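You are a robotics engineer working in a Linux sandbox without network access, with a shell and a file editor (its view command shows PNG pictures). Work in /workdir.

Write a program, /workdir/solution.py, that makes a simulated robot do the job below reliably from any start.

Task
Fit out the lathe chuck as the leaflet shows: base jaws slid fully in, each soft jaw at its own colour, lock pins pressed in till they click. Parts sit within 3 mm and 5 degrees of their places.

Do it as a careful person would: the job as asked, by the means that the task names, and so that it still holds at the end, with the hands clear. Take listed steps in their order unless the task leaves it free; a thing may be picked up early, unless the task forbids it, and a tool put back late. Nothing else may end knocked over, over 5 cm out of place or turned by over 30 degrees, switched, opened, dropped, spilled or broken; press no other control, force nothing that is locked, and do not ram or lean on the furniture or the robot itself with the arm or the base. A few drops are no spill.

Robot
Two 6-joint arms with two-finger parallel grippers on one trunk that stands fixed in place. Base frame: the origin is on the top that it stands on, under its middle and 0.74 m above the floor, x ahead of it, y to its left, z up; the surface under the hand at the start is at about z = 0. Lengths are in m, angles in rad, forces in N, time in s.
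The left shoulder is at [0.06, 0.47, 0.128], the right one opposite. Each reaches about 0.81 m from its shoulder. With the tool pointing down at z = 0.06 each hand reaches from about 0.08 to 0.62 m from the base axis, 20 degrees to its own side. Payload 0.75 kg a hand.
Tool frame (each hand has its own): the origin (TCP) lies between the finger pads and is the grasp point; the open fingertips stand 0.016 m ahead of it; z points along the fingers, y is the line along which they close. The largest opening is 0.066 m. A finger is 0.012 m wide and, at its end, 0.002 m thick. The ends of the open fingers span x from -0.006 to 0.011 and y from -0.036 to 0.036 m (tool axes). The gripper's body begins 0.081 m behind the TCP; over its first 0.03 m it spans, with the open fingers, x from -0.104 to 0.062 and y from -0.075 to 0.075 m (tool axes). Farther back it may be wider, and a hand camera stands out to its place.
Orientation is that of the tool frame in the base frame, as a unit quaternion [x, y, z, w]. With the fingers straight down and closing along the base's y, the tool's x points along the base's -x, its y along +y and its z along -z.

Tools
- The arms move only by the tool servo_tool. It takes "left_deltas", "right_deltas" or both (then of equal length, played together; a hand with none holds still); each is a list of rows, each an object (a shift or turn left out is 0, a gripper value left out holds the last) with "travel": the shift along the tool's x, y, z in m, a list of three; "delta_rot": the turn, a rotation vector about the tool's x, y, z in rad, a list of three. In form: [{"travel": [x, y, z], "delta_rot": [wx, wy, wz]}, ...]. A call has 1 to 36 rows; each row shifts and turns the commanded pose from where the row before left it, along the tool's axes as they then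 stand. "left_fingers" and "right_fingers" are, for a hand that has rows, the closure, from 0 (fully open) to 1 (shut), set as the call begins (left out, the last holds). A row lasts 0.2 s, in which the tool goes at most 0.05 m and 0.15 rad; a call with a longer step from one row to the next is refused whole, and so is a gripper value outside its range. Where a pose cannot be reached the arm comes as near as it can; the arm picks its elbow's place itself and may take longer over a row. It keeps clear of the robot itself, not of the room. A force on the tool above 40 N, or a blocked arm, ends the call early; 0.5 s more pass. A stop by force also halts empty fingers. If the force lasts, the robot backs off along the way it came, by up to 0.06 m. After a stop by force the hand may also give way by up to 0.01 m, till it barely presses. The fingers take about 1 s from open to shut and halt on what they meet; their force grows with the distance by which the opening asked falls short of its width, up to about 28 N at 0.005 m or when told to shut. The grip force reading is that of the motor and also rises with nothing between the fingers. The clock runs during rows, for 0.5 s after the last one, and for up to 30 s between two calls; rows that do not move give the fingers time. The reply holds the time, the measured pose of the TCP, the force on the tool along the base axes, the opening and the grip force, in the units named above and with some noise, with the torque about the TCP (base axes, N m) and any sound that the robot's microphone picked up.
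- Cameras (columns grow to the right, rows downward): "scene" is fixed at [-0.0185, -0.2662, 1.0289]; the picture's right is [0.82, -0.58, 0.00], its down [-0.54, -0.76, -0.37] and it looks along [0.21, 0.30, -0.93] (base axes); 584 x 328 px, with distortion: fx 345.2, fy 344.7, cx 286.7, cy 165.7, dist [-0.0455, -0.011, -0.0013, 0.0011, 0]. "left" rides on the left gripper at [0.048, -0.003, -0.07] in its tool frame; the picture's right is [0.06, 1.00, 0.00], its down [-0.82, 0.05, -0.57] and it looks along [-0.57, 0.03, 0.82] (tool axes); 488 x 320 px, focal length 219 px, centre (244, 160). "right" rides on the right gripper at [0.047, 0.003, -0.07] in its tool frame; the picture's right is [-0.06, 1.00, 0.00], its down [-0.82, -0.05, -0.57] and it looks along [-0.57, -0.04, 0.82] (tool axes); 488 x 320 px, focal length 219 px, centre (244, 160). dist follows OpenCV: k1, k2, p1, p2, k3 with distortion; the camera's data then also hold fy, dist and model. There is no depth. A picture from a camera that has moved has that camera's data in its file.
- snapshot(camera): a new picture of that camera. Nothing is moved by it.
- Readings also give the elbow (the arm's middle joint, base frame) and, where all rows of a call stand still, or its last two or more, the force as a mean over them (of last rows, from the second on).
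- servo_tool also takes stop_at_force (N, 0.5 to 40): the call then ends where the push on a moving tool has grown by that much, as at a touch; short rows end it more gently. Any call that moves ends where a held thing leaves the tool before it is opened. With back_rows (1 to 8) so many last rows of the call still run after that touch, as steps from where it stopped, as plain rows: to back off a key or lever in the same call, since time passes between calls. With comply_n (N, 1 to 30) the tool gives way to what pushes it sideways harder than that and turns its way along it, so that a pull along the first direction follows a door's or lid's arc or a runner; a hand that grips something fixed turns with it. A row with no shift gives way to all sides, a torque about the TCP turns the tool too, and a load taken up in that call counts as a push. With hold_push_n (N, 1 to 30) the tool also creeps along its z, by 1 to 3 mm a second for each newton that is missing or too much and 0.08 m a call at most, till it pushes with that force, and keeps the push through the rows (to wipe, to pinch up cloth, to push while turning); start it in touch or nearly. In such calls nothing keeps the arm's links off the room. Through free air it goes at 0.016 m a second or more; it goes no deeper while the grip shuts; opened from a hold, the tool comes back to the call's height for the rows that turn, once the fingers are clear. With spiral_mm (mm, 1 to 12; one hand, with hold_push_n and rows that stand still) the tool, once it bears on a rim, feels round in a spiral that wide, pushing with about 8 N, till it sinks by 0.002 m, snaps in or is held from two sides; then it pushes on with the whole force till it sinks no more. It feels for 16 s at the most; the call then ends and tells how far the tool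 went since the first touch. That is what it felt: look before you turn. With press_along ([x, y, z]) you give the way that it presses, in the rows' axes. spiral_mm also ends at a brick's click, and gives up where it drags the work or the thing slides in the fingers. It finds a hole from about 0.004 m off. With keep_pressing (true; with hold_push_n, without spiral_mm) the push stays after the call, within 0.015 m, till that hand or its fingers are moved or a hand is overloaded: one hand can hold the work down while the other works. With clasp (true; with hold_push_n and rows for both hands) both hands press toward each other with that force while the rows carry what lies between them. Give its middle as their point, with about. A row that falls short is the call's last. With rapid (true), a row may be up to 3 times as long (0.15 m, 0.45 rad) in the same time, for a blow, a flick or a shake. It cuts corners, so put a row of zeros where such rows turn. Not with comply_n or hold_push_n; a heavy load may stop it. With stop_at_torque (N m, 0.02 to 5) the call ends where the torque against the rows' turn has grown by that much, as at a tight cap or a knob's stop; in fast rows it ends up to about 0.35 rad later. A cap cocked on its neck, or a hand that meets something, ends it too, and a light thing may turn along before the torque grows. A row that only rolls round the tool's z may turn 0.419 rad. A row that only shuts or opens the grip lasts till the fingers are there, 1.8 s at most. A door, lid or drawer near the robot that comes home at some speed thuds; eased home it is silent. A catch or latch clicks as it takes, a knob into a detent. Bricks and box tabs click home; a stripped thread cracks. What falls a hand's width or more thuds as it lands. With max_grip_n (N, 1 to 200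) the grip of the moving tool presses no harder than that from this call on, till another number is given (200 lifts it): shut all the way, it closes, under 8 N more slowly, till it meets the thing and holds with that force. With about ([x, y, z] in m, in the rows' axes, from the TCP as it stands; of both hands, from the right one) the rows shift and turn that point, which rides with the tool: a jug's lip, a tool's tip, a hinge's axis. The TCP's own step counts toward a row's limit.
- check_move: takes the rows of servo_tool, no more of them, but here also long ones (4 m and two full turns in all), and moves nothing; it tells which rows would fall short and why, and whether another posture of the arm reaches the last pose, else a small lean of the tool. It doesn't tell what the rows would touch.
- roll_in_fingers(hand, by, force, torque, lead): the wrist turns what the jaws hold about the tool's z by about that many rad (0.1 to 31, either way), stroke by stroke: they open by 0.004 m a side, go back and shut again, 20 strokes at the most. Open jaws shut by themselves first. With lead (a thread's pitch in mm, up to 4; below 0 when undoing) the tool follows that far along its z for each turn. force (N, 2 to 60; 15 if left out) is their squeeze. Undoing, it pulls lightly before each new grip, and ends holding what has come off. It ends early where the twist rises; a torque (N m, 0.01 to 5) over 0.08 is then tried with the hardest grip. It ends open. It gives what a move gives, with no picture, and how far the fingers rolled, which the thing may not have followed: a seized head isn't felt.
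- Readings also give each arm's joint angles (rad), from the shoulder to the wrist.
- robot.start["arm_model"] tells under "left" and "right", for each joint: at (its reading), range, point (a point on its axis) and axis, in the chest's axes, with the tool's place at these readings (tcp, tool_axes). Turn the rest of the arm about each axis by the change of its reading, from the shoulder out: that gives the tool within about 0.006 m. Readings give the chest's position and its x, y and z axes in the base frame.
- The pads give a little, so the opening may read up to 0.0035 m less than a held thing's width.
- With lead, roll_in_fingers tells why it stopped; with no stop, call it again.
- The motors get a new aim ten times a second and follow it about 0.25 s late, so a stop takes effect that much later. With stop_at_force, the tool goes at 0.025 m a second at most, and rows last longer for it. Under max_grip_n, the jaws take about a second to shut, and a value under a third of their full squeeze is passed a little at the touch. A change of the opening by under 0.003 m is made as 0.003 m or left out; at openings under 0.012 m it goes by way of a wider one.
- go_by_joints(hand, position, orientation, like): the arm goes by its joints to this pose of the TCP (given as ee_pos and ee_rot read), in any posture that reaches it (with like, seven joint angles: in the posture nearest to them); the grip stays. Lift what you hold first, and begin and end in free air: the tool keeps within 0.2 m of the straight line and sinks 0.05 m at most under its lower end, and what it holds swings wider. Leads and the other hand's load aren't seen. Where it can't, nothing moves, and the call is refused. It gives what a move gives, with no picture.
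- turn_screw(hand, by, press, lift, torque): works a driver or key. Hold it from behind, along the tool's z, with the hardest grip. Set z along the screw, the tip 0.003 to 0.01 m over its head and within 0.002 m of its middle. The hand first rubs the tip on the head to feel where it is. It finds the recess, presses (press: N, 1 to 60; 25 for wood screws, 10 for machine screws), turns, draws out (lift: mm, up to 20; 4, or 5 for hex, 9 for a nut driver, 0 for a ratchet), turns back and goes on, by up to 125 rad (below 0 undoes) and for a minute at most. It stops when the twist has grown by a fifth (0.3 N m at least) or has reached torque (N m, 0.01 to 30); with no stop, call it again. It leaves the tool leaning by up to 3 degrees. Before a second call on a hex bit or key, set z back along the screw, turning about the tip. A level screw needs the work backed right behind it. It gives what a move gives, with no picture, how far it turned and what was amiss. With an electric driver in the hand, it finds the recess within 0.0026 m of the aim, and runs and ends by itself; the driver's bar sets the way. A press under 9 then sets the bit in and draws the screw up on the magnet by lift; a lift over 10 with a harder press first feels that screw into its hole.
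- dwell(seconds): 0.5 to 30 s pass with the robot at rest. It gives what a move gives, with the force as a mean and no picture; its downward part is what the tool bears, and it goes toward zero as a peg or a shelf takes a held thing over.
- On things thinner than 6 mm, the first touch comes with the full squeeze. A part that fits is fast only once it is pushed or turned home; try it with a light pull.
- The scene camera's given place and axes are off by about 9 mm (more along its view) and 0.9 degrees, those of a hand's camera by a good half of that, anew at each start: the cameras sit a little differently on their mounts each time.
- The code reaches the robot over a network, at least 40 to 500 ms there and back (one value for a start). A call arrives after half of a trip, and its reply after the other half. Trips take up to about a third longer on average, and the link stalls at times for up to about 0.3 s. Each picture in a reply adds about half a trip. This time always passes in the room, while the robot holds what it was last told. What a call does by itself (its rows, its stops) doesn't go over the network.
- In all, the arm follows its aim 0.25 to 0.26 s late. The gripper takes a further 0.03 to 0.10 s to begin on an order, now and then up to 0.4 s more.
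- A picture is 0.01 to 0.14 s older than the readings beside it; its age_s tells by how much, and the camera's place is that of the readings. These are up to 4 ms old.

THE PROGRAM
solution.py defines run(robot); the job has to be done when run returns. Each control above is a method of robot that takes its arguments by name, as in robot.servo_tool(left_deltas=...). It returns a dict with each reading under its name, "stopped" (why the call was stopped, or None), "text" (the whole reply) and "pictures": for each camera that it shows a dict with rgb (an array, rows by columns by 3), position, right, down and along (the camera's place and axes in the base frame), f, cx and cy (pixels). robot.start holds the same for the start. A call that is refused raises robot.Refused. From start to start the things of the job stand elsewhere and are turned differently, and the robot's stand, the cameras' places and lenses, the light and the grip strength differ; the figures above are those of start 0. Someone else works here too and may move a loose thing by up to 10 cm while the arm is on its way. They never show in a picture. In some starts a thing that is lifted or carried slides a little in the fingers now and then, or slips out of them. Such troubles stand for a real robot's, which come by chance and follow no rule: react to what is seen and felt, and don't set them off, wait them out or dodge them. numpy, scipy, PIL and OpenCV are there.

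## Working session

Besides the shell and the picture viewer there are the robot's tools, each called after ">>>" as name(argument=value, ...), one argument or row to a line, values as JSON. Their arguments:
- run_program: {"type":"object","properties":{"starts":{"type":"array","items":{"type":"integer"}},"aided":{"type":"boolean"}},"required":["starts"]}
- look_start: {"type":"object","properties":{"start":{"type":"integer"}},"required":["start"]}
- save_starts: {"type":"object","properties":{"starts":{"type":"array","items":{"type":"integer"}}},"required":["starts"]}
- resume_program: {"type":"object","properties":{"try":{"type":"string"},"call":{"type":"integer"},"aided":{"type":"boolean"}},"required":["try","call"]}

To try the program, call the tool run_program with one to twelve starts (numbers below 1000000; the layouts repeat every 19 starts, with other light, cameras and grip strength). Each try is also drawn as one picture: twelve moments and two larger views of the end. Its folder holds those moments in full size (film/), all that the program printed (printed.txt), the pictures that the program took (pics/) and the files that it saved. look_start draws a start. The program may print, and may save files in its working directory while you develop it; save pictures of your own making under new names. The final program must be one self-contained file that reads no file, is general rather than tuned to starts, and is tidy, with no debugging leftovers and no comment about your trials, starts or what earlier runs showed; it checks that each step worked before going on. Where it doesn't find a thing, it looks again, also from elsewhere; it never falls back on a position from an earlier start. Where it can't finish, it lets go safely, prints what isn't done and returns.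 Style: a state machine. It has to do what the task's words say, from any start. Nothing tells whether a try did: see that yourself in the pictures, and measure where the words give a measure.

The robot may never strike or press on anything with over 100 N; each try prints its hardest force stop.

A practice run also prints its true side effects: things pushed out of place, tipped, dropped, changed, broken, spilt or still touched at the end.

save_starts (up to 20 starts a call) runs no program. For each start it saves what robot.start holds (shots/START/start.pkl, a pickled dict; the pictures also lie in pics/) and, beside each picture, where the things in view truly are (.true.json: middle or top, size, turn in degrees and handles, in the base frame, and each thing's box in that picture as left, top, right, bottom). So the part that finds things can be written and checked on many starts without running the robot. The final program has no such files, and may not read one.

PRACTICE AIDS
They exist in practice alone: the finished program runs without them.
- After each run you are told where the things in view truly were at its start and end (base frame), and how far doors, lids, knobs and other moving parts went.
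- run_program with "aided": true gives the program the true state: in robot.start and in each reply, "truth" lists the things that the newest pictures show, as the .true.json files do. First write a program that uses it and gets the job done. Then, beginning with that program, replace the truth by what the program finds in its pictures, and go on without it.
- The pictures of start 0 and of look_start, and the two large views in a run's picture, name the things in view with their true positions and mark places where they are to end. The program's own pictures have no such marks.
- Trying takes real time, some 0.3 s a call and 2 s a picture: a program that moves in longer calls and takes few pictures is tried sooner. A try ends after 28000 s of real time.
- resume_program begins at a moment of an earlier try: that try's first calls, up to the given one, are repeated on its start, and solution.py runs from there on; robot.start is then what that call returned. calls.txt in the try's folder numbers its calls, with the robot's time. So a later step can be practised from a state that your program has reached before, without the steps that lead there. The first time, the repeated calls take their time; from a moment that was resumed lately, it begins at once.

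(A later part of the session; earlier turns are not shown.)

```bash
cd /workdir && cat src/d_view.py src/e_cell.py
```

```text
# ---------------------------------------------------------------- seeing

def sample(image, pixels):
    return cv2.remap(image, np.float32(pixels), None, cv2.INTER_LINEAR, borderMode=cv2.BORDER_REPLICATE)


class View:
    """A picture of a hand's camera, with the place that it was taken from."""

    def __init__(self, arm, picture):
        self.arm, self.reading, self.opening = arm, arm.reading.copy(), arm.opening
        self.rgb = cv2.GaussianBlur(np.float32(picture["rgb"]) / 255, (0, 0), 0.6)
        self.tones = np.sqrt(self.rgb)
        self.focal, self.centre = picture["f"], np.array([picture["cx"], picture["cy"]]) - 0.5
        self.size = np.array(self.rgb.shape[1::-1])
        self.register()

    def register(self):
        """Places the camera by the arm's present calibration, and marks what the fingers cover."""
        self.tool = forward(self.arm.hand, self.reading + self.arm.offsets)
        self.camera = self.tool @ self.arm.mount
        fingers = self.paint([finger_points(self.opening, side, 7.0) for side in (1, -1)], self.tool)
        self.fingers = cv2.dilate(fingers, np.ones((5, 5), np.uint8)) > 0

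    def toned(self, tones):
        """The same view, with its edges sought in another image."""
        other = copy.copy(self)
        other.tones = tones
        return other

    def project(self, points, frame=np.eye(4)):
        local = carry(inv(self.camera) @ frame, points)
        return local[..., :2] / np.maximum(local[..., 2:], 5 * MM) * self.focal + self.centre

    def ground(self, pixels, height):
        """Where the rays through these pixels meet a level plane."""
        rays = np.insert((np.asarray(pixels) - self.centre) / self.focal, 2, 1.0, axis=-1) @ self.camera[:3, :3].T
        return self.camera[:3, 3] + rays * (height - self.camera[2, 3]) / np.minimum(rays[..., 2:], -0.01)

    def open_at(self, pixels):
        """Which pixels lie in the picture and beside the fingers."""
        inside = np.all((pixels > 1) & (pixels < self.size - 2), axis=-1)
        column, row = np.moveaxis(np.clip(np.round(pixels), 0, self.size - 1).astype(int), -1, 0)
        return inside & ~self.fingers[row, column]

    def paint(self, solids, frame):
        """The pixels that convex solids, given by their corners, cover."""
        mask = np.zeros(self.rgb.shape[:2], np.uint8)
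        for corners in solids:
            depth = carry(inv(self.camera) @ frame, corners)[:, 2] - 10 * MM
            ahead, behind = np.flatnonzero(depth > 0), np.flatnonzero(depth <= 0)
            if len(ahead):
                first, second = (index.ravel() for index in np.meshgrid(ahead, behind))
                share = (depth[first] / (depth[first] - depth[second]))[:, None]
                corners = np.vstack([corners[ahead], corners[first] + share * (corners[second] - corners[first])])
                cv2.fillConvexPoly(mask, cv2.convexHull(np.int32(np.round(self.project(corners, frame) * 8))), 1, shift=3)
        return mask

    def outline(self, shape, frame, others=(), masked=True):
        """The edge points of a shape that show in the picture: in its own frame, as pixels, and their normals."""
        eye = self.camera[:3, 3]
        points, tangents = shape.edges(carry(inv(frame), eye))
        pixels = self.project(points, frame)
        along = self.project(points + 0.1 * MM * tangents, frame) - pixels
        length = np.linalg.norm(along, axis=1)
        shown = (length > 0.02) & (self.open_at(pixels) if masked else True)
        for other in others:
            local = inv(other.pose)
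            shown[shown] = ~other.shape.hides(carry(local, eye), carry(local @ frame, points[shown]), 0.5 * MM)
        return points[shown], pixels[shown], along[shown, ::-1] * [-1, 1] / length[shown, None]

    def nearest_edges(self, pixels, normals, reach):
        """How far along each normal the likeliest edge lies, and how clear it is, from 0 to 1."""
        steps = np.arange(-reach - 1, reach + 1.01, 0.25)
        line = pixels[:, None] + steps[:, None] * normals[:, None]
        aside = (normals[:, ::-1] * [1, -1])[:, None]
        profile = sum(sample(self.tones, line + shift * aside) for shift in (-1, 0, 1)) / 3
        slope, steps = np.linalg.norm(profile[:, 4:] - profile[:, :-4], axis=2), steps[3:-3]
        before, middle, after = slope[:, :-2], slope[:, 1:-1], slope[:, 2:]
        nearness = np.exp(-0.5 * (1.5 * steps / reach) ** 2)
        merit = np.where((middle >= before) & (middle > after), np.minimum(middle, 0.1) * nearness, 0)
        best = np.arange(len(pixels)), merit.argmax(1)
        bend = np.minimum(before[best] - 2 * middle[best] + after[best], -1e-9)
        distances = steps[best[1]] + 0.125 * np.clip((before[best] - after[best]) / bend, -1, 1)
        return distances, np.clip((middle[best] - 0.008) / 0.04, 0, 1) * (merit[best] > 0)

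    def fit(self, shape, start, spread, reaches, others=(), prior=None, masked=True):
        """Lays a shape's edges on the picture's. It may leave the prior pose by about spread, in its own axes."""
        frame, prior = start, start if prior is None else prior
        for reach in reaches:
            points, pixels, normals = self.outline(shape, frame, others, masked)
            if len(points) < 6:
                break
            distances, clearness = self.nearest_edges(pixels, normals, reach)
            targets = (pixels * normals).sum(1) + distances
            for _ in range(3):
                seen = inv(self.camera) @ frame
                local = carry(seen, points)
                flat = (local[:, :2] * normals).sum(1) / local[:, 2]
                misses = targets - self.focal * flat - normals @ self.centre
                rates = (np.c_[normals, -flat] * self.focal / local[:, 2:]) @ seen[:3, :3]
                rates = np.c_[rates, np.cross(points, rates)]
                weights = 0.6 * clearness / (1 + (misses / (0.3 * reach)) ** 2)
                system = rates.T * weights @ rates + np.diag(1 / spread ** 2)
                pull = rates.T @ (weights * misses) - pose_step(inv(prior) @ frame) / spread ** 2
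                frame = frame @ step_pose(np.linalg.solve(system, pull))
        return frame

    def support(self, shape, frame, others=(), masked=True):
        """The share of a shape's visible edge points that have an edge of the picture on them, and their number."""
        points, pixels, normals = self.outline(shape, frame, others, masked)
        if len(points) < 6:
            return 0.0, 0
        distances, clearness = self.nearest_edges(pixels, normals, 2)
        return float(np.mean(clearness * np.exp(-0.5 * (distances / 0.7) ** 2))), len(points)

    def best_shifts(self, shape, frame, steps, count, blur, others=(), masked=True):
        """Of many steps from a pose, the poses whose edges lie best on the picture's."""
        points, _, normals = self.outline(shape, frame, others, masked)
        if len(points) < 6:
            return [frame]
        points, normals = points[::1 + len(points) // 150], normals[::1 + len(points) // 150]
        smooth = cv2.GaussianBlur(self.tones, (0, 0), blur)
        turns = Rotation.from_rotvec(steps[:, 3:]).as_matrix()
        pixels = self.project(points @ turns.transpose(0, 2, 1) + steps[:, None, :3], frame)
        slope = np.linalg.norm(sample(smooth, pixels + blur * normals) - sample(smooth, pixels - blur * normals), axis=2)
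        merit = np.minimum(slope, 0.15) * (self.open_at(pixels) if masked else 1)
        return [frame @ step_pose(steps[index]) for index in np.argsort(-merit.sum(1))[:count]]


def spreads(shift_mm, turn_deg):
    return np.r_[np.broadcast_to(shift_mm, 3) * MM, np.broadcast_to(turn_deg, 3) * DEG]


def grid(*axes):
    return np.array(list(itertools.product(*axes)), float)


def blobs(mask):
    """The middle and the area of each patch in a mask."""
    _, _, stats, middles = cv2.connectedComponentsWithStats(np.uint8(mask))
    return middles[1:], stats[1:, cv2.CC_STAT_AREA]


# ---------------------------------------------------------------- the chuck and the calibration

CHUCK = chuck_shape()
CHUCK_HEIGHT = 0.070
COLOURS = ("red", "green", "blue")


def tint(rgb, colour):
    """How far a colour's channel stands out from the other two, as a share of the brightest."""
    own = COLOURS.index(colour)
    return (rgb[..., own] - np.delete(rgb, own, axis=-1).max(-1)) / (rgb.max(-1) + 0.03)


def find_dots(view):
    """For each colour, the pixels of patches that have about a dot's size if they lie on the chuck's face."""
    dots = {}
    for colour in COLOURS:
        middles, areas = blobs(tint(view.rgb, colour) > (0.3 if colour == "red" else 0.15))
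        across, down = (view.ground(middles + step, CHUCK_HEIGHT) - view.ground(middles, CHUCK_HEIGHT)
                        for step in np.eye(2))
        areas = areas * np.linalg.norm(np.cross(across, down), axis=1) / MM ** 2
        dots[colour] = middles[(areas > 35) & (areas < 260)]
    return dots


def dot_matches(view, dots, frame, slots):
    """The chuck's dots that have a patch of their colour near them, and these patches."""
    matches = []
    for colour, side in itertools.product(COLOURS, (1, -1)):
        dot = rot_z(slots[colour]) @ [DOT[0] * MM, side * DOT[1] * MM, 0]
        if len(dots[colour]):
            gaps = np.linalg.norm(view.ground(dots[colour], CHUCK_HEIGHT) - carry(frame, dot), axis=1)
            if gaps.min() < 18 * MM:
                matches.append((dot, dots[colour][gaps.argmin()]))
    return matches


def find_chuck(view):
    """The chuck's pose, x along the red slot, and the angle of each colour's slot; None if it is not seen."""
    dots, best = find_dots(view), ([], None, None)
    for colour, order in itertools.product(COLOURS, (1, -1)):
        slots = {name: order * angle for name, angle in zip(COLOURS, SLOT_ANGLES)}
        for first, second in itertools.permutations(view.ground(dots[colour], CHUCK_HEIGHT), 2):
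            if abs(norm(first - second) - 2 * DOT[1] * MM) < 14 * MM:
                outward = np.cross(unit(first - second), [0, 0, 1])
                frame = pose((first + second) / 2 - DOT[0] * MM * outward,
                             rot_z(np.arctan2(outward[1], outward[0]) - slots[colour]))
                best = max(best, (dot_matches(view, dots, frame, slots), frame, slots), key=lambda tried: len(tried[0]))
    matches, frame, slots = best
    if len(matches) < 4:
        return None
    points, pixels = (np.array(column) for column in zip(*matches))
    spread = spreads(30, 5)
    step = least_squares(lambda step: np.r_[(view.project(points, frame @ step_pose(step)) - pixels).ravel(),
                                            0.5 * step / spread], np.zeros(6), x_scale=spread, loss="soft_l1").x
    frame = view.fit(CHUCK, frame @ step_pose(step), spread, (4, 3, 2, 1.5, 1.5))
    return (frame, slots) if view.support(CHUCK, frame)[0] > 0.3 else None


def find_mount(view):
    """The camera's pose on the gripper, from the fingers' edges, and how well they are seen."""
    shape = finger_outline(view.opening)
    span = np.arange(-18, 19, 2) * MM
    starts = view.best_shifts(shape, view.tool, grid(span, span, span, [0], [0], [0]), 6, 2.5, masked=False)
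    fits = [view.fit(shape, start, spreads(10, 0.5), (5, 3, 2, 1.5), masked=False) for start in starts]
    merit, tool = max(((view.support(shape, fit, masked=False)[0], fit) for fit in fits), key=lambda pair: pair[0])
    return inv(tool) @ view.camera, merit


def calibrate(sightings, chuck):
    """Sets the arms' joint offsets and camera mounts from views of the chuck, and gives the chuck's pose."""
    arms = list(dict.fromkeys(view.arm for view, _ in sightings))
    mount_spread, view_spread = spreads(0.5, 0.25), spreads(0.4, 0.2)

    def unpack(values):
        frame = pose((values[0], values[1], CHUCK_HEIGHT), rot_z(values[2]))
        return frame, dict(zip(arms, values[3:].reshape(-1, 2, 6)))

    def misses(values):
        frame, own = unpack(values)
        rows = [np.r_[offsets / (2 * DEG), step / mount_spread] for offsets, step in own.values()]
        for view, seen in sightings:
            offsets, step = own[view.arm]
            tool = forward(view.arm.hand, view.reading + offsets)
            rows.append(pose_step(inv(frame) @ tool @ step_pose(step) @ view.arm.finger_mount @ seen) / view_spread)
        return np.concatenate(rows)

    start = np.r_[chuck[:2, 3], heading(chuck), np.concatenate([np.r_[arm.offsets, np.zeros(6)] for arm in arms])]
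    values = least_squares(misses, start, x_scale=0.01).x
    frame, own = unpack(least_squares(misses, values, x_scale=0.01, loss="soft_l1", f_scale=1.5).x)
    for arm, (offsets, step) in own.items():
        arm.offsets, arm.mount = offsets, step_pose(step) @ arm.finger_mount
    return frame


# ---------------------------------------------------------------- the work cell

class Thing:
    """Something with a shape, at a pose."""

    def __init__(self, name, shape, frame=None):
        self.name, self.shape, self.pose = name, shape, frame
        self.corners = np.vstack(shape.corners)
        self.low, self.high = self.corners.min(0), self.corners.max(0)

    @property
    def middle(self):
        return carry(self.pose, (self.low + self.high) / 2)

    def gaps(self, points):
        """How far the points are from it, at least."""
        local = carry(inv(self.pose), points)
        gaps = np.maximum(self.low - local, local - self.high).max(1)
        near = gaps < 60 * MM
        if near.any():
            gaps[near] = self.shape.gaps(local[near])
        return gaps


def fixtures():
    """The robot's mast and arm bases, and the far part of the bench, where other things stand."""
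    far = Shape(100)
    far.solid(mirrored([(530, 900), (1200, 900)]), 0, 220)
    things = [Thing("mast foot", post_shape((53, 0, 46), (42, 46, 104)), pose()),
              Thing("mast", post_shape((14, 0, 600)), pose((-0.005, 0, 0.1), rot_y(-17 * DEG))),
              Thing("far bench", far, pose())]
    return things + [Thing(hand + " base", post_shape((106, 0, 12), (68, 12, 150)), pose(shoulder * [1, 1, 0]))
                     for hand, shoulder in SHOULDER.items()]


def clearance(hand, joints, opening, things, load=None):
    """The least gap between the things or the bench and the gripper, the forearm or the corners of a load."""
    frames = links(hand, joints)
    gripper = gripper_points(round(opening / MM))
    points = [np.linspace(frames[2][:3, 3], frames[4][:3, 3], 7), carry(frames[-1], gripper)]
    radii = [np.full(7, 35 * MM), np.where(gripper[:, 2] < -60 * MM, 5 * MM, 0)]
    if load is not None:
        points.append(carry(frames[-1], load))
        radii.append(np.zeros(len(load)))
    points, radii = np.vstack(points), np.concatenate(radii)
    return min((gaps - radii).min() for gaps in [points[:, 2]] + [thing.gaps(points) for thing in things])


def joint_path(hand, stops):
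    """Rows of joint angles through the stops, at a travelling pace."""
    path = []
    for start, end in zip(stops, stops[1:]):
        reach = norm(forward(hand, end)[:3, 3] - forward(hand, start)[:3, 3])
        count = 1 + int(max(np.abs(end - start).max() / 0.11, reach / 0.03))
        path += list(np.linspace(start, end, count + 1)[1:])
    return path


def raised(hand, joints, height):
    """Joint angles with the tool at least that high; drawn toward the shoulder where the reach needs it."""
    tool = forward(hand, joints)
    inward = unit((SHOULDER[hand] - tool[:3, 3]) * [1, 1, 0])
    for pull in np.arange(0, 0.13, 0.02):
        higher = inverse(hand, shifted(tool, pull * inward + [0, 0, max(0.0, height - tool[2, 3])]))
        if allowed(higher):
            return higher
    return joints


def find_path(hand, start, goal, opening, things, load=None):
    """A clear way between two postures: straight, else over the things, else by way of the open side of the bench."""
    def room(joints):
        return clearance(hand, joints, opening, things, load)

    needed = min(20 * MM, room(start) - 1.5 * MM, room(goal) - 1.5 * MM)
    side = np.sign(SHOULDER[hand][1])
    detours = [inverse(hand, pose((x, side * y, 0.24), facing(-side * 45 * DEG)))
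               for x, y in ((0.25, 0.2), (0.3, 0.35), (0.2, 0.1))]
    for detour in [[]] + [[joints] for joints in detours]:
        for height in (0.0, 0.1, 0.14, 0.18, 0.23, 0.3):
            stops = [start, raised(hand, start, height), *detour, raised(hand, goal, height), goal]
            path = joint_path(hand, stops)
            if all(room(joints) >= needed for joints in path):
                return path
    return None


def looking(arm, point, distance, rotation, ahead=18 * DEG):
    """The tool's pose that has a point in the open part of the picture, that far from the camera."""
    sight = arm.mount[:3, 3] + distance * np.array([-np.sin(ahead), 0, np.cos(ahead)])
    return pose(point - rotation @ sight, rotation)
```

```bash
cd /workdir && cat src/f_part.py src/g_find.py
```

```text
# ---------------------------------------------------------------- the parts and their seats

Hold = collections.namedtuple("Hold", "pose width")


class Kind:
    """What all parts of one sort share. The first rest is the usual one; spare holds only serve to turn or shift a part."""

    def __init__(self, name, shape, surface, mass, rests, holds=(), spare_holds=(), symmetry=1, stud=None):
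        self.name, self.shape, self.surface, self.mass, self.stud = name, shape, surface, mass, stud
        self.rests = [resting(shape, turn(np.array(rest) * DEG)) for rest in rests]
        self.holds, self.all_holds = holds, [*holds, *spare_holds]
        self.symmetry, self.round = symmetry, symmetry == 0

    def laid_down(self, frame):
        """The pose in the usual rest that is nearest to this one."""
        rest = self.rests[0]
        axis = 0 if rest[2, 2] > 0.9 else 2
        laid = pose(rotation=rot_z(np.arctan2(frame[1, axis], frame[0, axis]))) @ rest
        return shifted(laid, (frame - laid)[:3, 3] * LEVEL)

    def deviation(self, frame, other):
        """The shift, in the axes of a pose, and the turn that matters from it to another."""
        step = inv(frame) @ other
        return step[:3, 3], np.arccos(np.clip(step[2, 2], -1, 1)) if self.round else norm(turn_vector(step[:3, :3]))

    def spins(self, frame):
        """The poses that stand for the same as this one, as far as they matter for gripping."""
        if not self.round:
            return [frame]
        if abs(frame[2, 2]) > 0.9:
            angles = np.arange(0, 360, 15) * DEG
        else:
            angles = np.arctan2(frame[2, 1], frame[2, 0]) + np.array([0, 180]) * DEG
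        return [frame @ pose(rotation=rot_z(angle)) for angle in angles]


def resting(shape, rotation):
    """The pose in which a shape, so turned, lies on the bench with its middle over the origin."""
    corners = np.vstack(shape.corners) @ rotation.T
    middle = (corners.min(0) + corners.max(0)) / 2
    return pose((-middle[0], -middle[1], -corners[:, 2].min()), rotation)


def pinch(point, width, depth, closing="y", pitches=np.arange(0, 360, 7.5), flips=(0, 180)):
    """The holds that close along an axis on a point, with the fingertips that far beyond it; all in mm and degrees."""
    axes = {"x": rot_z(90 * DEG), "y": np.eye(3), "z": rot_x(90 * DEG)}[closing] if isinstance(closing, str) else closing
    pad = pose((FINGER_TIP.mean(0) - [0, 0, depth]) * MM)
    return [Hold(pad @ inv(pose(np.array(point) * MM, axes) @ pose(rotation=rot_y(pitch) @ facing(flip))), width * MM)
            for flip, pitch in grid(flips, pitches) * DEG]


SLANTS = np.arange(22.5, 61, 7.5)
STOP = Kind("work stop", stop_shape(), "brass", 0.24, [(0, 0, 0), (0, 109, 0)],
            pinch((0, 0, 29), 19.5, 6, flips=[0]), pinch((0, 0, 8), 39, 5, flips=[0]), symmetry=0)
BASE_JAW = Kind("base jaw", base_jaw_shape(), "black", 0.33,
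                [(0, 0, 0), (0, 90, 0), (0, -90, 0), (102.3, 0, 0), (-102.3, 0, 0), (0, 191.7, 0)],
                pinch((1, 0, 25.5), 21, 6),
                pinch((0, 0, 17), 60, 4, "x") + pinch((-6, 0, 14.9), 29.8, 4, "z")
                + pinch((0, 0, 3.5), 31, 6, pitches=np.arange(112.5, 248, 7.5)), stud=np.array([19.1, 0, 39.0]) * MM)
SOFT_JAWS = {colour: Kind(colour + " soft jaw", soft_jaw_shape(), colour, 0.13,
                          [(0, 0, 0), (0, 90, 0), (90, 0, 0), (-90, 0, 0), (0, 180, 0)],
                          pinch((4, 0, 13), 30, 6),
                          [hold for side in (1, -1) for hold in pinch((8, side * 7, 22.5), 48, 2.5, "x", side * SLANTS)
                           + pinch((8, side * 9, 11.9), 23.8, 5, "z", np.arange(-60, 61, 7.5) + 90 + side * 90)])
             for colour in COLOURS}
PIN = Kind("lock pin", pin_shape(), "steel", 0.04, [(0, 82.5, 0)], pinch((0, 0, 8), 16, 4, flips=[0]),
           pinch((0, 0, -7.5), 47, 2.5, rot_y(-82.5 * DEG) @ rot_z(90 * DEG)), symmetry=0)
PIN_HEAD = 15.9 * MM
STAND = Kind("pin stand", stand_shape(), "black", 0.0, [(0, 0, 0)], symmetry=2)
STAND_HOLES = [pose((0, y * MM, 39 * MM)) for y in (-46, 0, 46)]


class Part(Thing):
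    """A loose part. One that has fallen may lie any way up, and on or against other things."""

    def __init__(self, kind):
        super().__init__(kind.name, kind.shape)
        self.kind = kind
        self.seat = self.last_place = None
        self.sharpness, self.searches, self.nudges = 0.0, 0, 0
        self.fallen = self.examined = False

    def lose(self, place, fallen=False):
        if self.seat:
            self.seat.part, self.seat.done, self.seat.clicked = None, False, False
        self.seat = self.pose = None
        self.last_place, self.fallen, self.examined = place, self.fallen or fallen, False

    @property
    def in_stand(self):
        return self.kind is PIN and self.pose is not None and self.pose[2, 2] > 0.9 and self.pose[2, 3] > 30 * MM


class Seat:
    """A place for a part. Its way in is a list of shifts from it, in its own axes, of which two are in free air."""

    def __init__(self, name, kind, frame, way_in, under=None, slants=()):
        self.name, self.kind, self.pose, self.under, self.slants = name, kind, frame, under, slants
        self.way_in = np.array(way_in) * MM @ frame[:3, :3].T
        self.part, self.done, self.clicked = None, False, False
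        self.setbacks = self.blocks = 0

    def goals(self, hold):
        """The poses in which a part may be let go here, each with the slant from which it then drops into place."""
        for goal in self.kind.spins(self.pose):
            yield goal, 0.0
            for slant in self.slants:
                tipped = turn(goal[:3, :3] @ hold.pose[1, :3] * slant) @ goal[:3, :3]
                yield shifted(resting(self.kind.shape, tipped), goal[:3, 3] * LEVEL), abs(slant)

    def play(self):
        """How far the seat has shifted with the jaw that it is on."""
        if not self.under or not self.under.part:
            return np.zeros(3)
        return self.pose[:3, 0] * max(carry(inv(self.under.pose), self.under.part.pose[:3, 3])[0], 0)


def chuck_seats(chuck, slots):
    """The seats, in the leaflet's steps."""
    bore = chuck @ pose((0, 0, -SLOT_DEPTH * MM))
    steps = [[Seat("the work stop", STOP, bore, [(0, 0, 50), (0, 0, 22), (0, 0, 11), (0, 0, 0)])], [], [], []]
    for colour, angle in slots.items():
        base = Seat("the base jaw at " + colour, BASE_JAW, bore @ pose(rotation=rot_z(angle)) @ pose((53.9 * MM, 0, 0)),
                    [(76, 0, 35), (68, 0, 3), (51, 0, 2.5), (51, 0, -1.2), (38, 0, -0.6), (20, 0, -0.3), (0, 0, 0)])
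        soft = Seat("the %s soft jaw" % colour, SOFT_JAWS[colour], base.pose @ pose((-1.2 * MM, 0, 26 * MM)),
                    [(0, 0, 45), (0, 0, 17), (0, 0, 5), (0, 0, 0)], base)
        pin = Seat("the lock pin at " + colour, PIN, soft.pose @ pose((-0.5 * MM, 0, 23.8 * MM)),
                   [(0, 0, 60), (0, 0, 35.5), (0, 0, 26.5), (0, 0, 12.5)], soft)
        for step, seat in zip(steps[1:], (base, soft, pin)):
            step.append(seat)
    return steps


# ---------------------------------------------------------------- finding the loose things

GOOD_FIT = 0.5
Sighting = collections.namedtuple("Sighting", "merit share pose")


def ramp(values, low, high):
    return np.clip((values - low) / (high - low), 0, 1)


def surfaces(view):
    """For each sort of surface, how like it each pixel is, from 0 to 1, judged against the bench's own colour."""
    rgb = view.rgb + 0.03
    warmth, redness = np.log(rgb[..., 0] / rgb[..., 2]), np.log(rgb[..., 0] / rgb[..., 1])
    bench = ~view.fingers & (warmth > 0.14) & (warmth < 0.8) & (redness > -0.03) & (redness < 0.35) & (rgb[..., 1] > 0.25)
    usual = np.median(rgb[bench], axis=0) if bench.sum() > 500 else np.array([0.72, 0.62, 0.47])
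    red, green, blue = np.moveaxis(np.log(rgb / usual), 2, 0)
    light = np.exp(green)
    greyness = (blue - red) / max(np.log(usual[0] / usual[2]), 0.2)
    maps = {"red": ramp(red - green, 0.2, 0.45),
            "green": ramp(green - np.maximum(red, blue - 0.3), 0.25, 0.5),
            "blue": ramp(np.minimum(blue - red - 0.45, blue - green - 0.25), 0.2, 0.45),
            "brass": ramp(green - blue, 0.15, 0.4) * ramp(green - red, -0.4, -0.25) * ramp(red - green, -0.25, -0.15)}
    plain = 1 - np.maximum.reduce(list(maps.values()))
    grey = ramp(greyness, 0.25, 0.6) * plain
    maps["steel"] = grey * ramp(light, 0.4, 0.65)
    maps["black"] = np.maximum(grey * ramp(light, 1.15, 0.85), ramp(light, 0.6, 0.42) * plain)
    maps["bench"] = plain * ramp(greyness, 0.6, 0.3) * ramp(light, 0.35, 0.5)
    maps["unshiny"] = np.dstack([0.35 * ramp(greyness, 0.05, 0.85), 0.3 * np.sqrt(np.minimum(light, 0.5)), 0.1 * np.sqrt(light)])
    return {name: np.float32(values) for name, values in maps.items()}


class Finder:
    """Finds parts in one view, leaving aside what known things cover."""

    def __init__(self, view, known):
        self.view, self.known = view, {}
        self.surfaces = surfaces(view)
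        pixels = np.stack(np.meshgrid(*(np.arange(length) for length in view.size)), axis=-1)
        x, y, _ = np.moveaxis(view.ground(pixels, 15 * MM), 2, 0)
        near = np.hypot(x - view.camera[0, 3], y - view.camera[1, 3]) < 0.5
        self.covers = np.int32(view.fingers | ~near | (x < -0.08) | (x > 0.56) | (np.abs(y) > 0.58))
        for thing in known:
            self.cover(thing)

    @property
    def free(self):
        return self.covers == 0

    def cover(self, thing):
        painted = cv2.dilate(self.view.paint(thing.shape.corners, thing.pose), np.ones((3, 3), np.uint8))
        if painted.any():
            self.known[thing] = painted
            self.covers += painted

    def uncover(self, thing):
        self.covers -= self.known.pop(thing, 0)

    def patch(self, shape, frame):
        """A shape's silhouette and the ring around it, cut out, with the pixel of the cut's corner."""
        corners = [self.view.project(solid, frame) for solid in shape.corners]
        low, high = np.vstack(corners).min(0), np.vstack(corners).max(0)
        width = int(np.clip(0.06 * norm(high - low), 2, 6))
        origin = np.floor(low).astype(int) - width - 1
        inside = np.zeros(np.minimum(np.ceil(high - origin).astype(int) + width + 2, 700)[::-1], np.uint8)
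        for solid in corners:
            cv2.fillConvexPoly(inside, cv2.convexHull(np.int32(np.round((solid - origin) * 8))), 1, shift=3)
        ring = cv2.dilate(inside, cv2.getStructuringElement(cv2.MORPH_ELLIPSE, (2 * width + 1,) * 2)) - inside
        return np.float32(inside), np.float32(ring), origin

    @staticmethod
    def cut(image, origin, shape):
        shift = np.float32([[1, 0, -origin[0]], [0, 1, -origin[1]]])
        return cv2.warpAffine(np.float32(image), shift, (int(shape[1]), int(shape[0])), flags=cv2.INTER_NEAREST)

    def agreement(self, kind, frame):
        """How well a pose explains the colours, from 0 to 1, and the share of the part that shows."""
        inside, ring, origin = self.patch(kind.shape, frame)
        free, like, bench = (self.cut(image, origin, inside.shape)
                             for image in (self.free, self.surfaces[kind.surface], self.surfaces["bench"]))
        filled = (inside * free * like).sum() / max((inside * free).sum(), 1)
        bare = (ring * free * bench).sum() / max((ring * free).sum(), 0.5 * ring.sum(), 1)
        return float(filled * bare), float((inside * free).sum() / max(inside.sum(), 1))

    def bare(self, thing):
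        """Whether the bench shows where a thing was."""
        inside, _, origin = self.patch(thing.shape, thing.pose)
        return (inside * self.cut(self.surfaces["bench"] * self.free, origin, inside.shape)).sum() > 0.8 * inside.sum()

    def refine(self, kind, frame):
        """Fits a part that lies on the bench, and gives its merit, the share that shows, and its pose."""
        frame = kind.laid_down(frame)
        view = self.view.toned(self.surfaces["unshiny"]) if kind is PIN else self.view
        scale = view.focal * MM / norm(frame[:3, 3] - view.camera[:3, 3])
        span = np.linspace(-1, 1, 9) * (12 if kind is STAND else 5) * MM
        steps = grid(span, span, [0], [0], [0], np.linspace(-6, 6, 5) * DEG).reshape(-1, 2, 3) @ frame[:3, :3]
        frame, = view.best_shifts(kind.shape, frame, steps.reshape(-1, 6), 1, max(1.0, scale), self.known)
        axes = np.abs(frame[2, :3])
        spread = spreads(np.where(axes > 0.7, 0.7, 6), np.where(axes > 0.7, 8, 0.3))
        frame = view.fit(kind.shape, frame, spread, np.maximum(np.array([2.5, 2, 1.2, 0.8]) * scale, 1.5), self.known)
        if kind is PIN:
            frame = self.view.fit(kind.shape, frame, spreads((0.1, 0.2, 2), 0.1), np.maximum(np.array([2.5, 2, 1.2, 0.8]) * scale, 1.5),
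                                  self.known)
        agreement, share = self.agreement(kind, frame)
        merit = 0.6 * agreement + 0.4 * view.support(kind.shape, frame, self.known)[0]
        if kind.stud is not None:
            merit += 0.15 * (sample(self.surfaces["steel"], self.view.project([[kind.stud]], frame))[0, 0] - 0.7)
        return Sighting(merit, share, frame)

    def guesses(self, kind, rest, pixel):
        """For each way of being turned, the place near a pixel where the part's silhouette fits best."""
        height = carry(rest, np.vstack(kind.shape.corners))[:, 2].mean()
        place = self.view.ground(pixel, height)
        evidence = (2 * self.surfaces[kind.surface] - 1) * self.free
        upright = kind.round and rest[2, 2] > 0.9
        guesses = []
        for yaw in [0] if upright else np.arange(0, 360 // max(kind.symmetry, 1), 12):
            frame = pose(place * [1, 1, 0], rot_z(yaw * DEG)) @ rest
            inside, ring, origin = self.patch(kind.shape, frame)
            leeway = int(0.25 * max(inside.shape))
            around = self.cut(evidence, origin - leeway, np.array(inside.shape) + 2 * leeway)
            _, merit, _, corner = cv2.minMaxLoc(cv2.matchTemplate(around, inside - ring, cv2.TM_CCORR))
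            moved = self.view.ground(pixel + np.array(corner) - leeway, height) - place
            guesses.append((merit / (inside.sum() + ring.sum()), shifted(frame, moved)))
        peaks = [guess for index, guess in enumerate(guesses)
                 if guess[0] >= max(guesses[index - 1][0], guesses[(index + 1) % len(guesses)][0])]
        return [frame for merit, frame in sorted(peaks, key=lambda guess: -guess[0])[:3] if merit > 0.3]

    def seeds(self, kind):
        """The middles of the patches that could be a part of this kind."""
        mask = cv2.morphologyEx(np.uint8((self.surfaces[kind.surface] > 0.5) & self.free), cv2.MORPH_CLOSE, np.ones((3, 3)))
        for pixel, area in zip(*blobs(mask)):
            if area > 25:
                place = self.view.ground(pixel, 15 * MM) * [1, 1, 0]
                if 0.25 < area / self.patch(kind.shape, pose(place) @ kind.rests[0])[0].sum() < 3:
                    yield pixel

    def search(self, kind, expected):
        """Every part of a kind that shows, best first; the expected poses are tried along with the rest."""
        starts = [frame for frame in expected if self.agreement(kind, frame)[1] > 0.5]
        starts += [frame for pixel in self.seeds(kind) for rest in kind.rests for frame in self.guesses(kind, rest, pixel)]
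        found = []
        for sighting in sorted((self.refine(kind, frame) for frame in starts), key=lambda sighting: -sighting.merit):
            if sighting.merit > GOOD_FIT and self.agreement(kind, sighting.pose)[1] > 0.7:
                found.append(sighting)
                self.cover(Thing(kind.name, kind.shape, sighting.pose))
        return found


def stand_pins(finder, stand):
    """The holes of the stand that show, each with whether the head of a pin stands on it."""
    view, holes = finder.view, []
    if view.support(stand.shape, stand.pose)[0] < 0.25:
        return holes
    for hole in STAND_HOLES:
        frame = stand.pose @ hole
        head, top = (view.project([[[radius * np.cos(angle), radius * np.sin(angle), z] for angle in np.arange(12) * np.pi / 6]],
                                  frame) for radius, z in ((5.8 * MM, 15 * MM), (15 * MM, 0)))
        if view.open_at(head).all() and norm(frame[:3, 3] - view.camera[:3, 3]) < 0.4:
            light, dark = (np.median(sample(view.rgb, pixels), axis=(0, 1)) for pixels in (head, top))
            holes.append((frame, light[2] > 1.35 * dark[2] + 0.04 and light[2] > 0.85 * light[0]))
    return holes


def take_stock(view, parts, others):
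    """Brings the poses of the loose parts up to date with a view, and gives those that it shows."""
    finder = Finder(view, others + [part for part in parts if part.pose is not None])
    shown = []
    for kind in dict.fromkeys(part.kind for part in parts):
        unseen = [part for part in parts if part.kind is kind]
        lying = [part for part in unseen if part.pose is not None and not part.in_stand]
        for part in lying:
            finder.uncover(part)
        due = [part for part in lying if finder.bare(part)]
        sightings = finder.search(kind, [part.pose for part in lying])
        if kind is PIN:
            stands = [part for part in parts if part.kind is STAND and part.pose is not None]
            for frame, filled in [hole for stand in stands for hole in stand_pins(finder, stand)]:
                due += [pin for pin in unseen if pin.in_stand and norm(pin.pose[:3, 3] - frame[:3, 3]) < 22 * MM]
                sightings += [Sighting(0.7, 1.0, frame)] * int(filled)

        def distance(part, sighting):
            return np.inf if part.pose is None else norm(part.pose[:3, 3] - sighting.pose[:3, 3])

        for sighting in sorted(sightings, key=lambda sighting: min(distance(part, sighting) for part in unseen)):
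            if not unseen:
                break
            part = min(unseen, key=lambda part: distance(part, sighting))
            sharpness = sighting.merit * sighting.share ** 4 / norm(sighting.pose[:3, 3] - view.camera[:3, 3])
            if distance(part, sighting) > 30 * MM:
                missing = [part for part in unseen if part.pose is None or part in due]
                if not missing and sighting.merit < 0.68:
                    continue
                part = min(missing or unseen, key=lambda part: distance(part, sighting))
                part.sharpness = 0.0
            if sharpness > 0.9 * part.sharpness or (sighting.share > 0.95 and distance(part, sighting) > 6 * MM):
                part.pose, part.sharpness = sighting.pose, sharpness
            unseen.remove(part)
            shown.append(part)
        for part in unseen:
            if part in due:
                part.lose(part.middle)
            elif part in lying:
                finder.cover(part)
    return shown


def find_held(view, kind, hold):
    """The pose of a held part in the tool's frame, allowing for its having slid between the fingers."""
    frame, span = view.tool @ hold, np.arange(-9, 9.1, 1.5) * MM
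    slides = [pose_step(inv(hold) @ step_pose(step) @ hold) for step in grid(span, [0], span, [0], np.arange(-8, 9, 4) * DEG, [0])]
    closing = np.abs(hold[1, :3]) > 0.7
    spread = spreads(np.where(closing, 0.3, 1.2), np.where(closing, 1.5, 0.4))
    fits = [view.fit(kind.shape, start, spread, (4, 3, 2, 1.5, 1.5))
            for start in [frame] + view.best_shifts(kind.shape, frame, np.array(slides), 4, 1.5)]
    merits = [view.support(kind.shape, fit)[0] - 0.008 * norm(pose_step(inv(frame) @ fit) / spreads(1, 1)) for fit in fits]
    return inv(view.tool) @ fits[int(np.argmax(merits))] if max(merits) > 0.3 else hold


def find_seated(view, kind, frame, others):
    """Where a part is on its way into a seat: its pose, and how sure that is, from 0 to 1."""
    axis, reach = {STOP: (2, 0), BASE_JAW: (0, 45), PIN: (2, 24)}.get(kind, (0, 12))
    along = np.eye(6)[axis]
    frame, = view.best_shifts(kind.shape, frame, np.arange(0, reach + 1)[:, None] * MM * along, 1, 1.0, others)
    frame = view.fit(kind.shape, frame, spreads(0.5 + 2 * along[:3] * (reach > 0), 0.4), (3, 2, 1.5, 1.5), others)
    support, count = view.support(kind.shape, frame, others)
    return frame, support * min(1.0, count / (0.3 * len(kind.shape.points)))


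def leaflet_pose(x, y, yaw):
    return pose((x, y, 0), rot_z(yaw) @ rot_x(-90 * DEG))


def find_leaflet(views, chuck):
    """The leaflet's pose, from the line where the bench gives way to its paper; None if that is not clear."""
    cell = 4 * MM
    x, y = np.meshgrid(np.arange(0.28, 0.76, cell), np.arange(-0.52, 0.6, cell), indexing="ij")
    total, count = np.zeros(x.shape), np.zeros(x.shape)
    for view in views:
        maps, pixels = surfaces(view), view.project(np.stack([x, y, np.zeros(x.shape)], axis=-1))
        seen = view.open_at(pixels) & (sample(view.paint(CHUCK.corners, chuck), pixels) == 0)
        total += seen * sample(maps["steel"] - maps["bench"], pixels)
        count += seen
    evidence, best = np.float32(total / np.maximum(count, 1)), (0.4, None)
    u, v = np.meshgrid(np.arange(-36, 37) * cell, np.arange(-60, 61) * cell, indexing="ij")
    for yaw in np.arange(-30, 31, 1.5) * DEG:
        deep, wide = u * np.cos(yaw) + v * np.sin(yaw), np.abs(v * np.cos(yaw) - u * np.sin(yaw))
        stripe = np.float32(np.where((deep > 0) & (wide < 0.21), 1, -1) * ((np.abs(deep) < 16 * MM) & (wide < 0.235)))
        _, merit, _, (column, row) = cv2.minMaxLoc(cv2.matchTemplate(evidence, stripe / np.abs(stripe).sum(), cv2.TM_CCORR))
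        if merit > best[0]:
            foot = np.array([x[row + 36, 0], y[0, column + 60]])
            best = merit, leaflet_pose(*foot + 96.5 * MM * np.array([np.cos(yaw), np.sin(yaw)]), yaw)
    return best[1]
```

```bash
cd /workdir && cat src/h_plan.py src/i_place.py
```

```text
# ---------------------------------------------------------------- planning how to take and place a part

Take = collections.namedtuple("Take", "cost arm hold start opening")
Put = collections.namedtuple("Put", "cost seat goal")
Move = collections.namedtuple("Move", "cost part take put")
STANDOFF = 50 * MM
LIFT = 45 * MM
RELEASE = 12 * MM
AWKWARD = 13


def backed(tool, distance):
    return tool @ pose((0, 0, -distance))


def strain(hand, stations, things, mass=0.0):
    """How awkward a series of tool poses is, each with its opening and the room it needs; inf if it cannot be done."""
    postures, worst = [], 0.0
    for tool, _, _ in stations:
        joints = inverse(hand, tool) if tool[2, 2] < -0.3 else None
        if not allowed(joints) or postures and np.abs(joints - postures[-1]).max() > 0.8:
            return np.inf
        postures.append(joints)
    for joints, (tool, opening, needed) in zip(postures, stations):
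        spare = clearance(hand, joints, opening, things) - needed
        effort = burden(hand, joints, mass)
        if spare < 0 or effort > 1:
            return np.inf
        limits = np.exp(-np.minimum(joints - JOINT_LOW, JOINT_HIGH - joints) / 0.15).sum()
        worst = max(worst, 3 * limits + 2 * np.exp(-spare / (2 * MM)) + 2 * np.exp((0.3 - joints[4]) / 0.2)
                    + 4 * np.exp((effort - 1) / 0.03))
    return worst + tilt_cost(stations[0][0])


def tilt_cost(tool):
    return 10 * (1 + tool[2, 2])


def reaches_for(kind, frame):
    """The holds that could be taken on a part at a pose, each with the spin that goes with it, most upright first."""
    found = [(start @ inv(hold.pose), hold, start) for hold in kind.holds for start in kind.spins(frame)]
    return sorted((way for way in found if way[0][2, 2] < -0.5 and abs(way[0][2, 1]) < 0.24), key=lambda way: way[0][2, 2])


def best_take(arm, kind, hold, start, things):
    """How a part at a pose is taken with a hold; the cost is inf if it cannot be."""
    tool = start @ inv(hold.pose)
    for penalty, opening in ((0, hold.width + 14 * MM), (2, hold.width + 7 * MM)):
        cost = strain(arm.hand, [(tool, opening, 1.0 * MM), (backed(tool, 0.4 * STANDOFF), opening, 3 * MM),
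                                 (backed(tool, STANDOFF), FULL_OPENING, 5 * MM),
                                 (shifted(tool, (0, 0, LIFT)), hold.width, 4 * MM)], things, kind.mass)
        if cost < np.inf:
            break
    return Take(cost + penalty, arm, hold, start, opening)


def best_put(arm, hold, seat, things):
    """The best way of bringing a part, so held, to a seat; the cost is inf if there is none."""
    best = Put(np.inf, seat, None)
    for goal in seat.kind.spins(seat.pose):
        tools = [shifted(goal, shift) @ inv(hold.pose) for shift in seat.way_in]
        if tools[0][2, 2] > -0.35 or abs(tools[0][2, 1]) > 0.24:
            continue
        stations = [(tools[0], hold.width, 12 * MM)] + [(tool, hold.width, 1.5 * MM) for tool in tools[1:-1:2]]
        stations += [(tools[-1], hold.width + RELEASE, 1.0 * MM), (backed(tools[-1], STANDOFF), FULL_OPENING, 4 * MM)]
        cost = strain(arm.hand, stations, things, seat.kind.mass)
        if seat.kind is PIN and hold.pose[0, 2] > 0.3:
            cost += 8
        if cost < best.cost:
            best = Put(cost, seat, goal)
    return best


def direct_move(arms, part, seat, things):
    """The best way of taking a part straight to a seat; its cost is inf if there is none."""
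    puts, best = {}, Move(np.inf, part, None, None)
    for (tool, hold, start), arm in itertools.product(reaches_for(part.kind, part.pose), arms):
        key = arm, id(hold)
        if tilt_cost(tool) + (puts[key].cost if key in puts else 0) >= best.cost:
            continue
        take = best_take(arm, part.kind, hold, start, things)
        if take.cost < best.cost:
            if key not in puts:
                puts[key] = best_put(arm, hold, seat, things)
            cost = take.cost + puts[key].cost + 0.1 * norm(inverse(arm.hand, tool) - arm.joints)
            if cost < best.cost:
                best = Move(cost, part, take, puts[key])
    return best


def takes(arms, kind, frame, things):
    """All ways of taking a part that lies at a pose, best first."""
    found = [best_take(arm, kind, hold, start, things) for _, hold, start in reaches_for(kind, frame) for arm in arms]
    return sorted((take for take in found if take.cost < np.inf), key=lambda take: take.cost)


def bench_spots(kind, rests, near, things):
    """Seats on free parts of the bench, for a part in each of these rests and turned every way; the roomiest first."""
    places = grid(np.arange(0.1, 0.44, 0.03), np.arange(-0.39, 0.4, 0.03), [0.012])
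    room = np.min([thing.gaps(places) for thing in things], axis=0)
    merit = np.where(room > 48 * MM, np.minimum(room, 0.1) - 0.15 * np.linalg.norm(places - near, axis=1), -np.inf)
    while merit.max() > -np.inf:
        place = places[merit.argmax()]
        merit[np.linalg.norm(places - place, axis=1) < 70 * MM] = -np.inf
        yield [Seat("the bench", kind, pose(place * [1, 1, 0], rot_z(yaw * DEG)) @ rest,
                    np.array([(0, 0, 45), (0, 0, 12), (0, 0, 0)]) @ rest[:3, :3])
               for rest in rests for yaw in ([0] if kind.round and abs(rest[2, 2]) > 0.9 else range(0, 360, 30))]


def relay_move(arms, part, seat, things):
    """The best way of laying a part down elsewhere so that it can be gripped anew for its seat."""
    kind, best = part.kind, Move(np.inf, part, None, None)
    firsts = varied(takes(arms, kind, part.pose, things))
    onward = {(arm, id(hold)): best_put(arm, hold, seat, things).cost for arm in arms for hold in kind.holds}
    for count, spots in enumerate(bench_spots(kind, kind.rests, part.middle, things) if firsts else ()):
        for spot in spots:
            seconds = sorted(((onward[arm, id(hold)] + tilt_cost(tool), arm, hold, start) for arm in arms
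                              for tool, hold, start in reaches_for(kind, spot.pose)), key=lambda way: way[0])[:8]
            second = min([onward[arm, id(hold)] + best_take(arm, kind, hold, start, things).cost
                          for least, arm, hold, start in seconds if least < best.cost], default=np.inf)
            for take in firsts:
                if take.cost + second < best.cost:
                    put = best_put(take.arm, take.hold, spot, things)
                    if take.cost + put.cost + second < best.cost:
                        best = Move(take.cost + put.cost + second, part, take, put)
        if best.cost < 9 + 2 * count:
            break
    return best


def varied(found):
    """The first of each set of takes that have the same arm and hold."""
    return list({(take.arm, id(take.hold)): take for take in found[::-1]}.values())[::-1]


def best_press(arms, point, things):
    """The arm and the tool's pose that best bring the shut fingertips down on a point."""
    best = np.inf, None, None
    for pitch, yaw, arm in itertools.product((0, 10, -10, 20, -20, 30, -30, 40), range(0, 360, 30), arms):
        rotation = facing(yaw * DEG, pitch * DEG)
        tip = (FINGER_TIP.mean(0) + [np.clip(0.3 * pitch, -4, 4), 0, 0]) * MM
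        tool = pose(point - rotation @ tip, rotation)
        if tilt_cost(tool) < best[0]:
            stations = [(shifted(tool, (0, 0, z * MM)), opening, room * MM)
                        for z, opening, room in ((55, FULL_OPENING, 8), (20, 0, 3), (-3, 0, 2))]
            cost = strain(arm.hand, stations, things)
            cost += 0 if cost == np.inf else 0.2 * norm(inverse(arm.hand, tool) - arm.joints)
            best = min(best, (cost, arm, tool), key=lambda way: way[0])
    return best[1:]


# ---------------------------------------------------------------- moving and looking around

BENCH = grid(np.arange(-0.05, 0.54, 0.025), np.arange(-0.55, 0.56, 0.025), [0.01])


class Workplace:
    """The arms and what is known of their surroundings."""

    def __init__(self, robot):
        self.robot = robot
        self.arms = [Arm(robot, hand) for hand in SHOULDER]
        self.fixtures = fixtures()
        self.chuck = Thing("chuck", CHUCK)
        self.leaflet = Thing("leaflet", leaflet_shape(), leaflet_pose(0.5, 0.0, 0.0))
        self.slots = {}
        self.parts = [Part(kind) for kind in [STAND, STOP, *SOFT_JAWS.values()] + [BASE_JAW] * 3 + [PIN] * 3]

    def obstacles(self, *but):
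        things = self.fixtures + [self.chuck, self.leaflet] + self.parts
        return [thing for thing in things if thing.pose is not None and thing not in but]

    def posture(self, arm, tool, opening, room, *but):
        """Joint angles for a pose of the tool, if it is in reach and has that much room."""
        joints = inverse(arm.hand, tool)
        if allowed(joints) and clearance(arm.hand, joints, opening, self.obstacles(*but)) >= room:
            return joints
        return None

    def travel(self, arm, joints, opening=None):
        load = None if arm.load is None else carry(arm.hold, np.vstack([arm.load.corners, arm.load.shape.points[::6]]))
        path = find_path(arm.hand, arm.joints, joints, max(arm.opening, opening or 0), self.obstacles(arm.load), load)
        if path is None:
            raise Setback("there is no clear way for the %s arm" % arm.hand)
        arm.follow(path, opening)

    def park(self, arm):
        joints = inverse(arm.hand, pose((0.27, arm.side * 0.5, 0.26), facing(0)))
        if np.abs(joints - arm.joints).max() > 0.1:
            self.travel(arm, joints)

    def use(self, arm):
        """Gets the other arm out of the way."""
        self.park(self.arms[1 - self.arms.index(arm)])

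    def look(self, arm):
        return View(arm, self.robot.snapshot(camera=arm.hand)["pictures"][arm.hand])

    def take_stock(self, view):
        loose = [part for part in self.parts if part.seat is None and part is not view.arm.load]
        return take_stock(view, loose, [thing for thing in self.obstacles(*loose) if thing.name != "far bench"])

    def viewpoints(self, arm, point, distances, pitches, room):
        """Postures from which the camera has this point in view."""
        found = []
        for distance, pitch, yaw in grid(distances, pitches, np.arange(0, 360, 20)):
            tool = looking(arm, point, distance, facing(yaw * DEG, pitch * DEG))
            found.append(self.posture(arm, tool, FULL_OPENING, room))
        return [joints for joints in found if joints is not None]

    # ---- calibration

    def find_own_fingers(self, arm):
        mounts = [find_mount(View(arm, self.robot.start["pictures"][arm.hand]))]
        for x in (0.3, 0.2, 0.36):
            if len(mounts) > 1 and max(merit for _, merit in mounts) > 0.8:
                break
            self.travel(arm, inverse(arm.hand, pose((x, arm.side * 0.36, 0.2), facing(-arm.side * 60 * DEG))), FULL_OPENING)
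            mounts.append(find_mount(self.look(arm)))
        arm.mount = arm.finger_mount = max(mounts, key=lambda pair: pair[1])[0]

    def first_sight(self, arm):
        """Looks over the middle of the bench until the chuck is seen."""
        places = [(0.25, 0.04), (0.22, 0.14), (0.25, -0.08), (0.35, 0.05), (0.15, 0.0), (0.25, 0.25), (0.25, -0.2)]
        for x, y in places:
            postures = self.viewpoints(arm, np.array([x, y, CHUCK_HEIGHT]), [0.27], [0, 15], 50 * MM)
            if postures:
                self.travel(arm, min(postures, key=lambda joints: norm(joints - arm.joints)))
                found = find_chuck(self.look(arm))
                if found:
                    self.chuck.pose = pose((*found[0][:2, 3], CHUCK_HEIGHT), rot_z(heading(found[0])))
                    self.slots = found[1]
                    return
        raise Setback("the chuck is not in sight")

    def sight_chuck(self, arm, sightings):
        """Views the chuck from postures that differ as much as they can."""
        postures = self.viewpoints(arm, self.chuck.pose[:3, 3], [0.16, 0.2], [-12, 0, 15, 30], 35 * MM)
        postures = [joints for joints in postures if abs(joints[5]) < 2.4]
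        visited, seen = [arm.joints], 0
        while postures and seen < 6 and len(visited) < 12:
            weights = np.array([2, 2, 2, 1.5, 1.5, 0.4])
            novelty = [min(norm((joints - other) * weights) for other in visited) for joints in postures]
            visited.append(postures.pop(int(np.argmax(novelty))))
            self.travel(arm, visited[-1])
            view = self.look(arm)
            found = find_chuck(view)
            if found:
                seen += 1
                sightings.append((view, inv(view.camera) @ found[0]))
                self.chuck.pose = calibrate(sightings, self.chuck.pose)
        if seen < 3:
            raise Setback("the %s camera does not make out the chuck" % arm.hand)

    def survey_views(self, arm, weights, distance=0.3, least=4):
        """Yields views until hardly any place on the bench that has a weight has not been in one."""
        postures, shown = [], []
        for x, y, yaw, pitch in grid(np.arange(0.01, 0.52, 0.07), arm.side * np.arange(-0.1, 0.5, 0.08),
                                     np.arange(0, 360, 60), [-15, 0]):
            tool = looking(arm, np.array([x, y, 0]), distance, facing(yaw * DEG, pitch * DEG))
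            joints = self.posture(arm, tool, FULL_OPENING, 30 * MM)
            if joints is not None:
                camera = tool @ arm.mount
                x, y, depth = carry(inv(camera), BENCH).T
                open_part = (np.abs(x) < 0.95 * depth) & (y > -0.64 * depth) & (y < -0.27 * depth)
                between = (np.abs(x) < 0.22 * depth) & (y > -0.64 * depth) & (y < 0.2 * depth)
                visible = (open_part | between) & (np.hypot(np.hypot(x, y), depth) < 1.4 * distance)
                for thing in (self.chuck, self.fixtures[0]):
                    local = inv(thing.pose)
                    visible[visible] = ~thing.shape.hides(carry(local, camera[:3, 3]), carry(local, BENCH[visible]), 8 * MM)
                postures.append(joints)
                shown.append(visible)
        weights = weights.copy()
        while postures:
            gains = np.array(shown) @ weights
            best = int(np.argmax(gains / (4 + np.linalg.norm(np.array(postures) - arm.joints, axis=1))))
            if gains[best] < least:
                return
            self.use(arm)
            self.travel(arm, postures[best], FULL_OPENING)
            weights[shown[best]] = 0
            yield self.look(arm)

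    def views_of(self, arm, point, count):
        """Yields close views of a point, each from another side."""
        postures, visited = self.viewpoints(arm, point, [0.15, 0.18], [0, 20], 25 * MM), []
        while postures and len(visited) < count:
            merit = [min([norm(joints - other) for other in visited] + [1.5]) - 0.3 * norm(joints - arm.joints)
                     for joints in postures]
            visited.append(postures.pop(int(np.argmax(merit))))
            self.use(arm)
            self.travel(arm, visited[-1], FULL_OPENING)
            yield self.look(arm)

    def chuck_drift(self, view, *held):
        """How far the chuck lies, in this view, from where the calibration has it."""
        others = [part for part in self.parts if part.seat] + list(held)
        return view.fit(CHUCK, self.chuck.pose, spreads(0.5, 0.12), (3, 2, 1.5), others) @ inv(self.chuck.pose)
```

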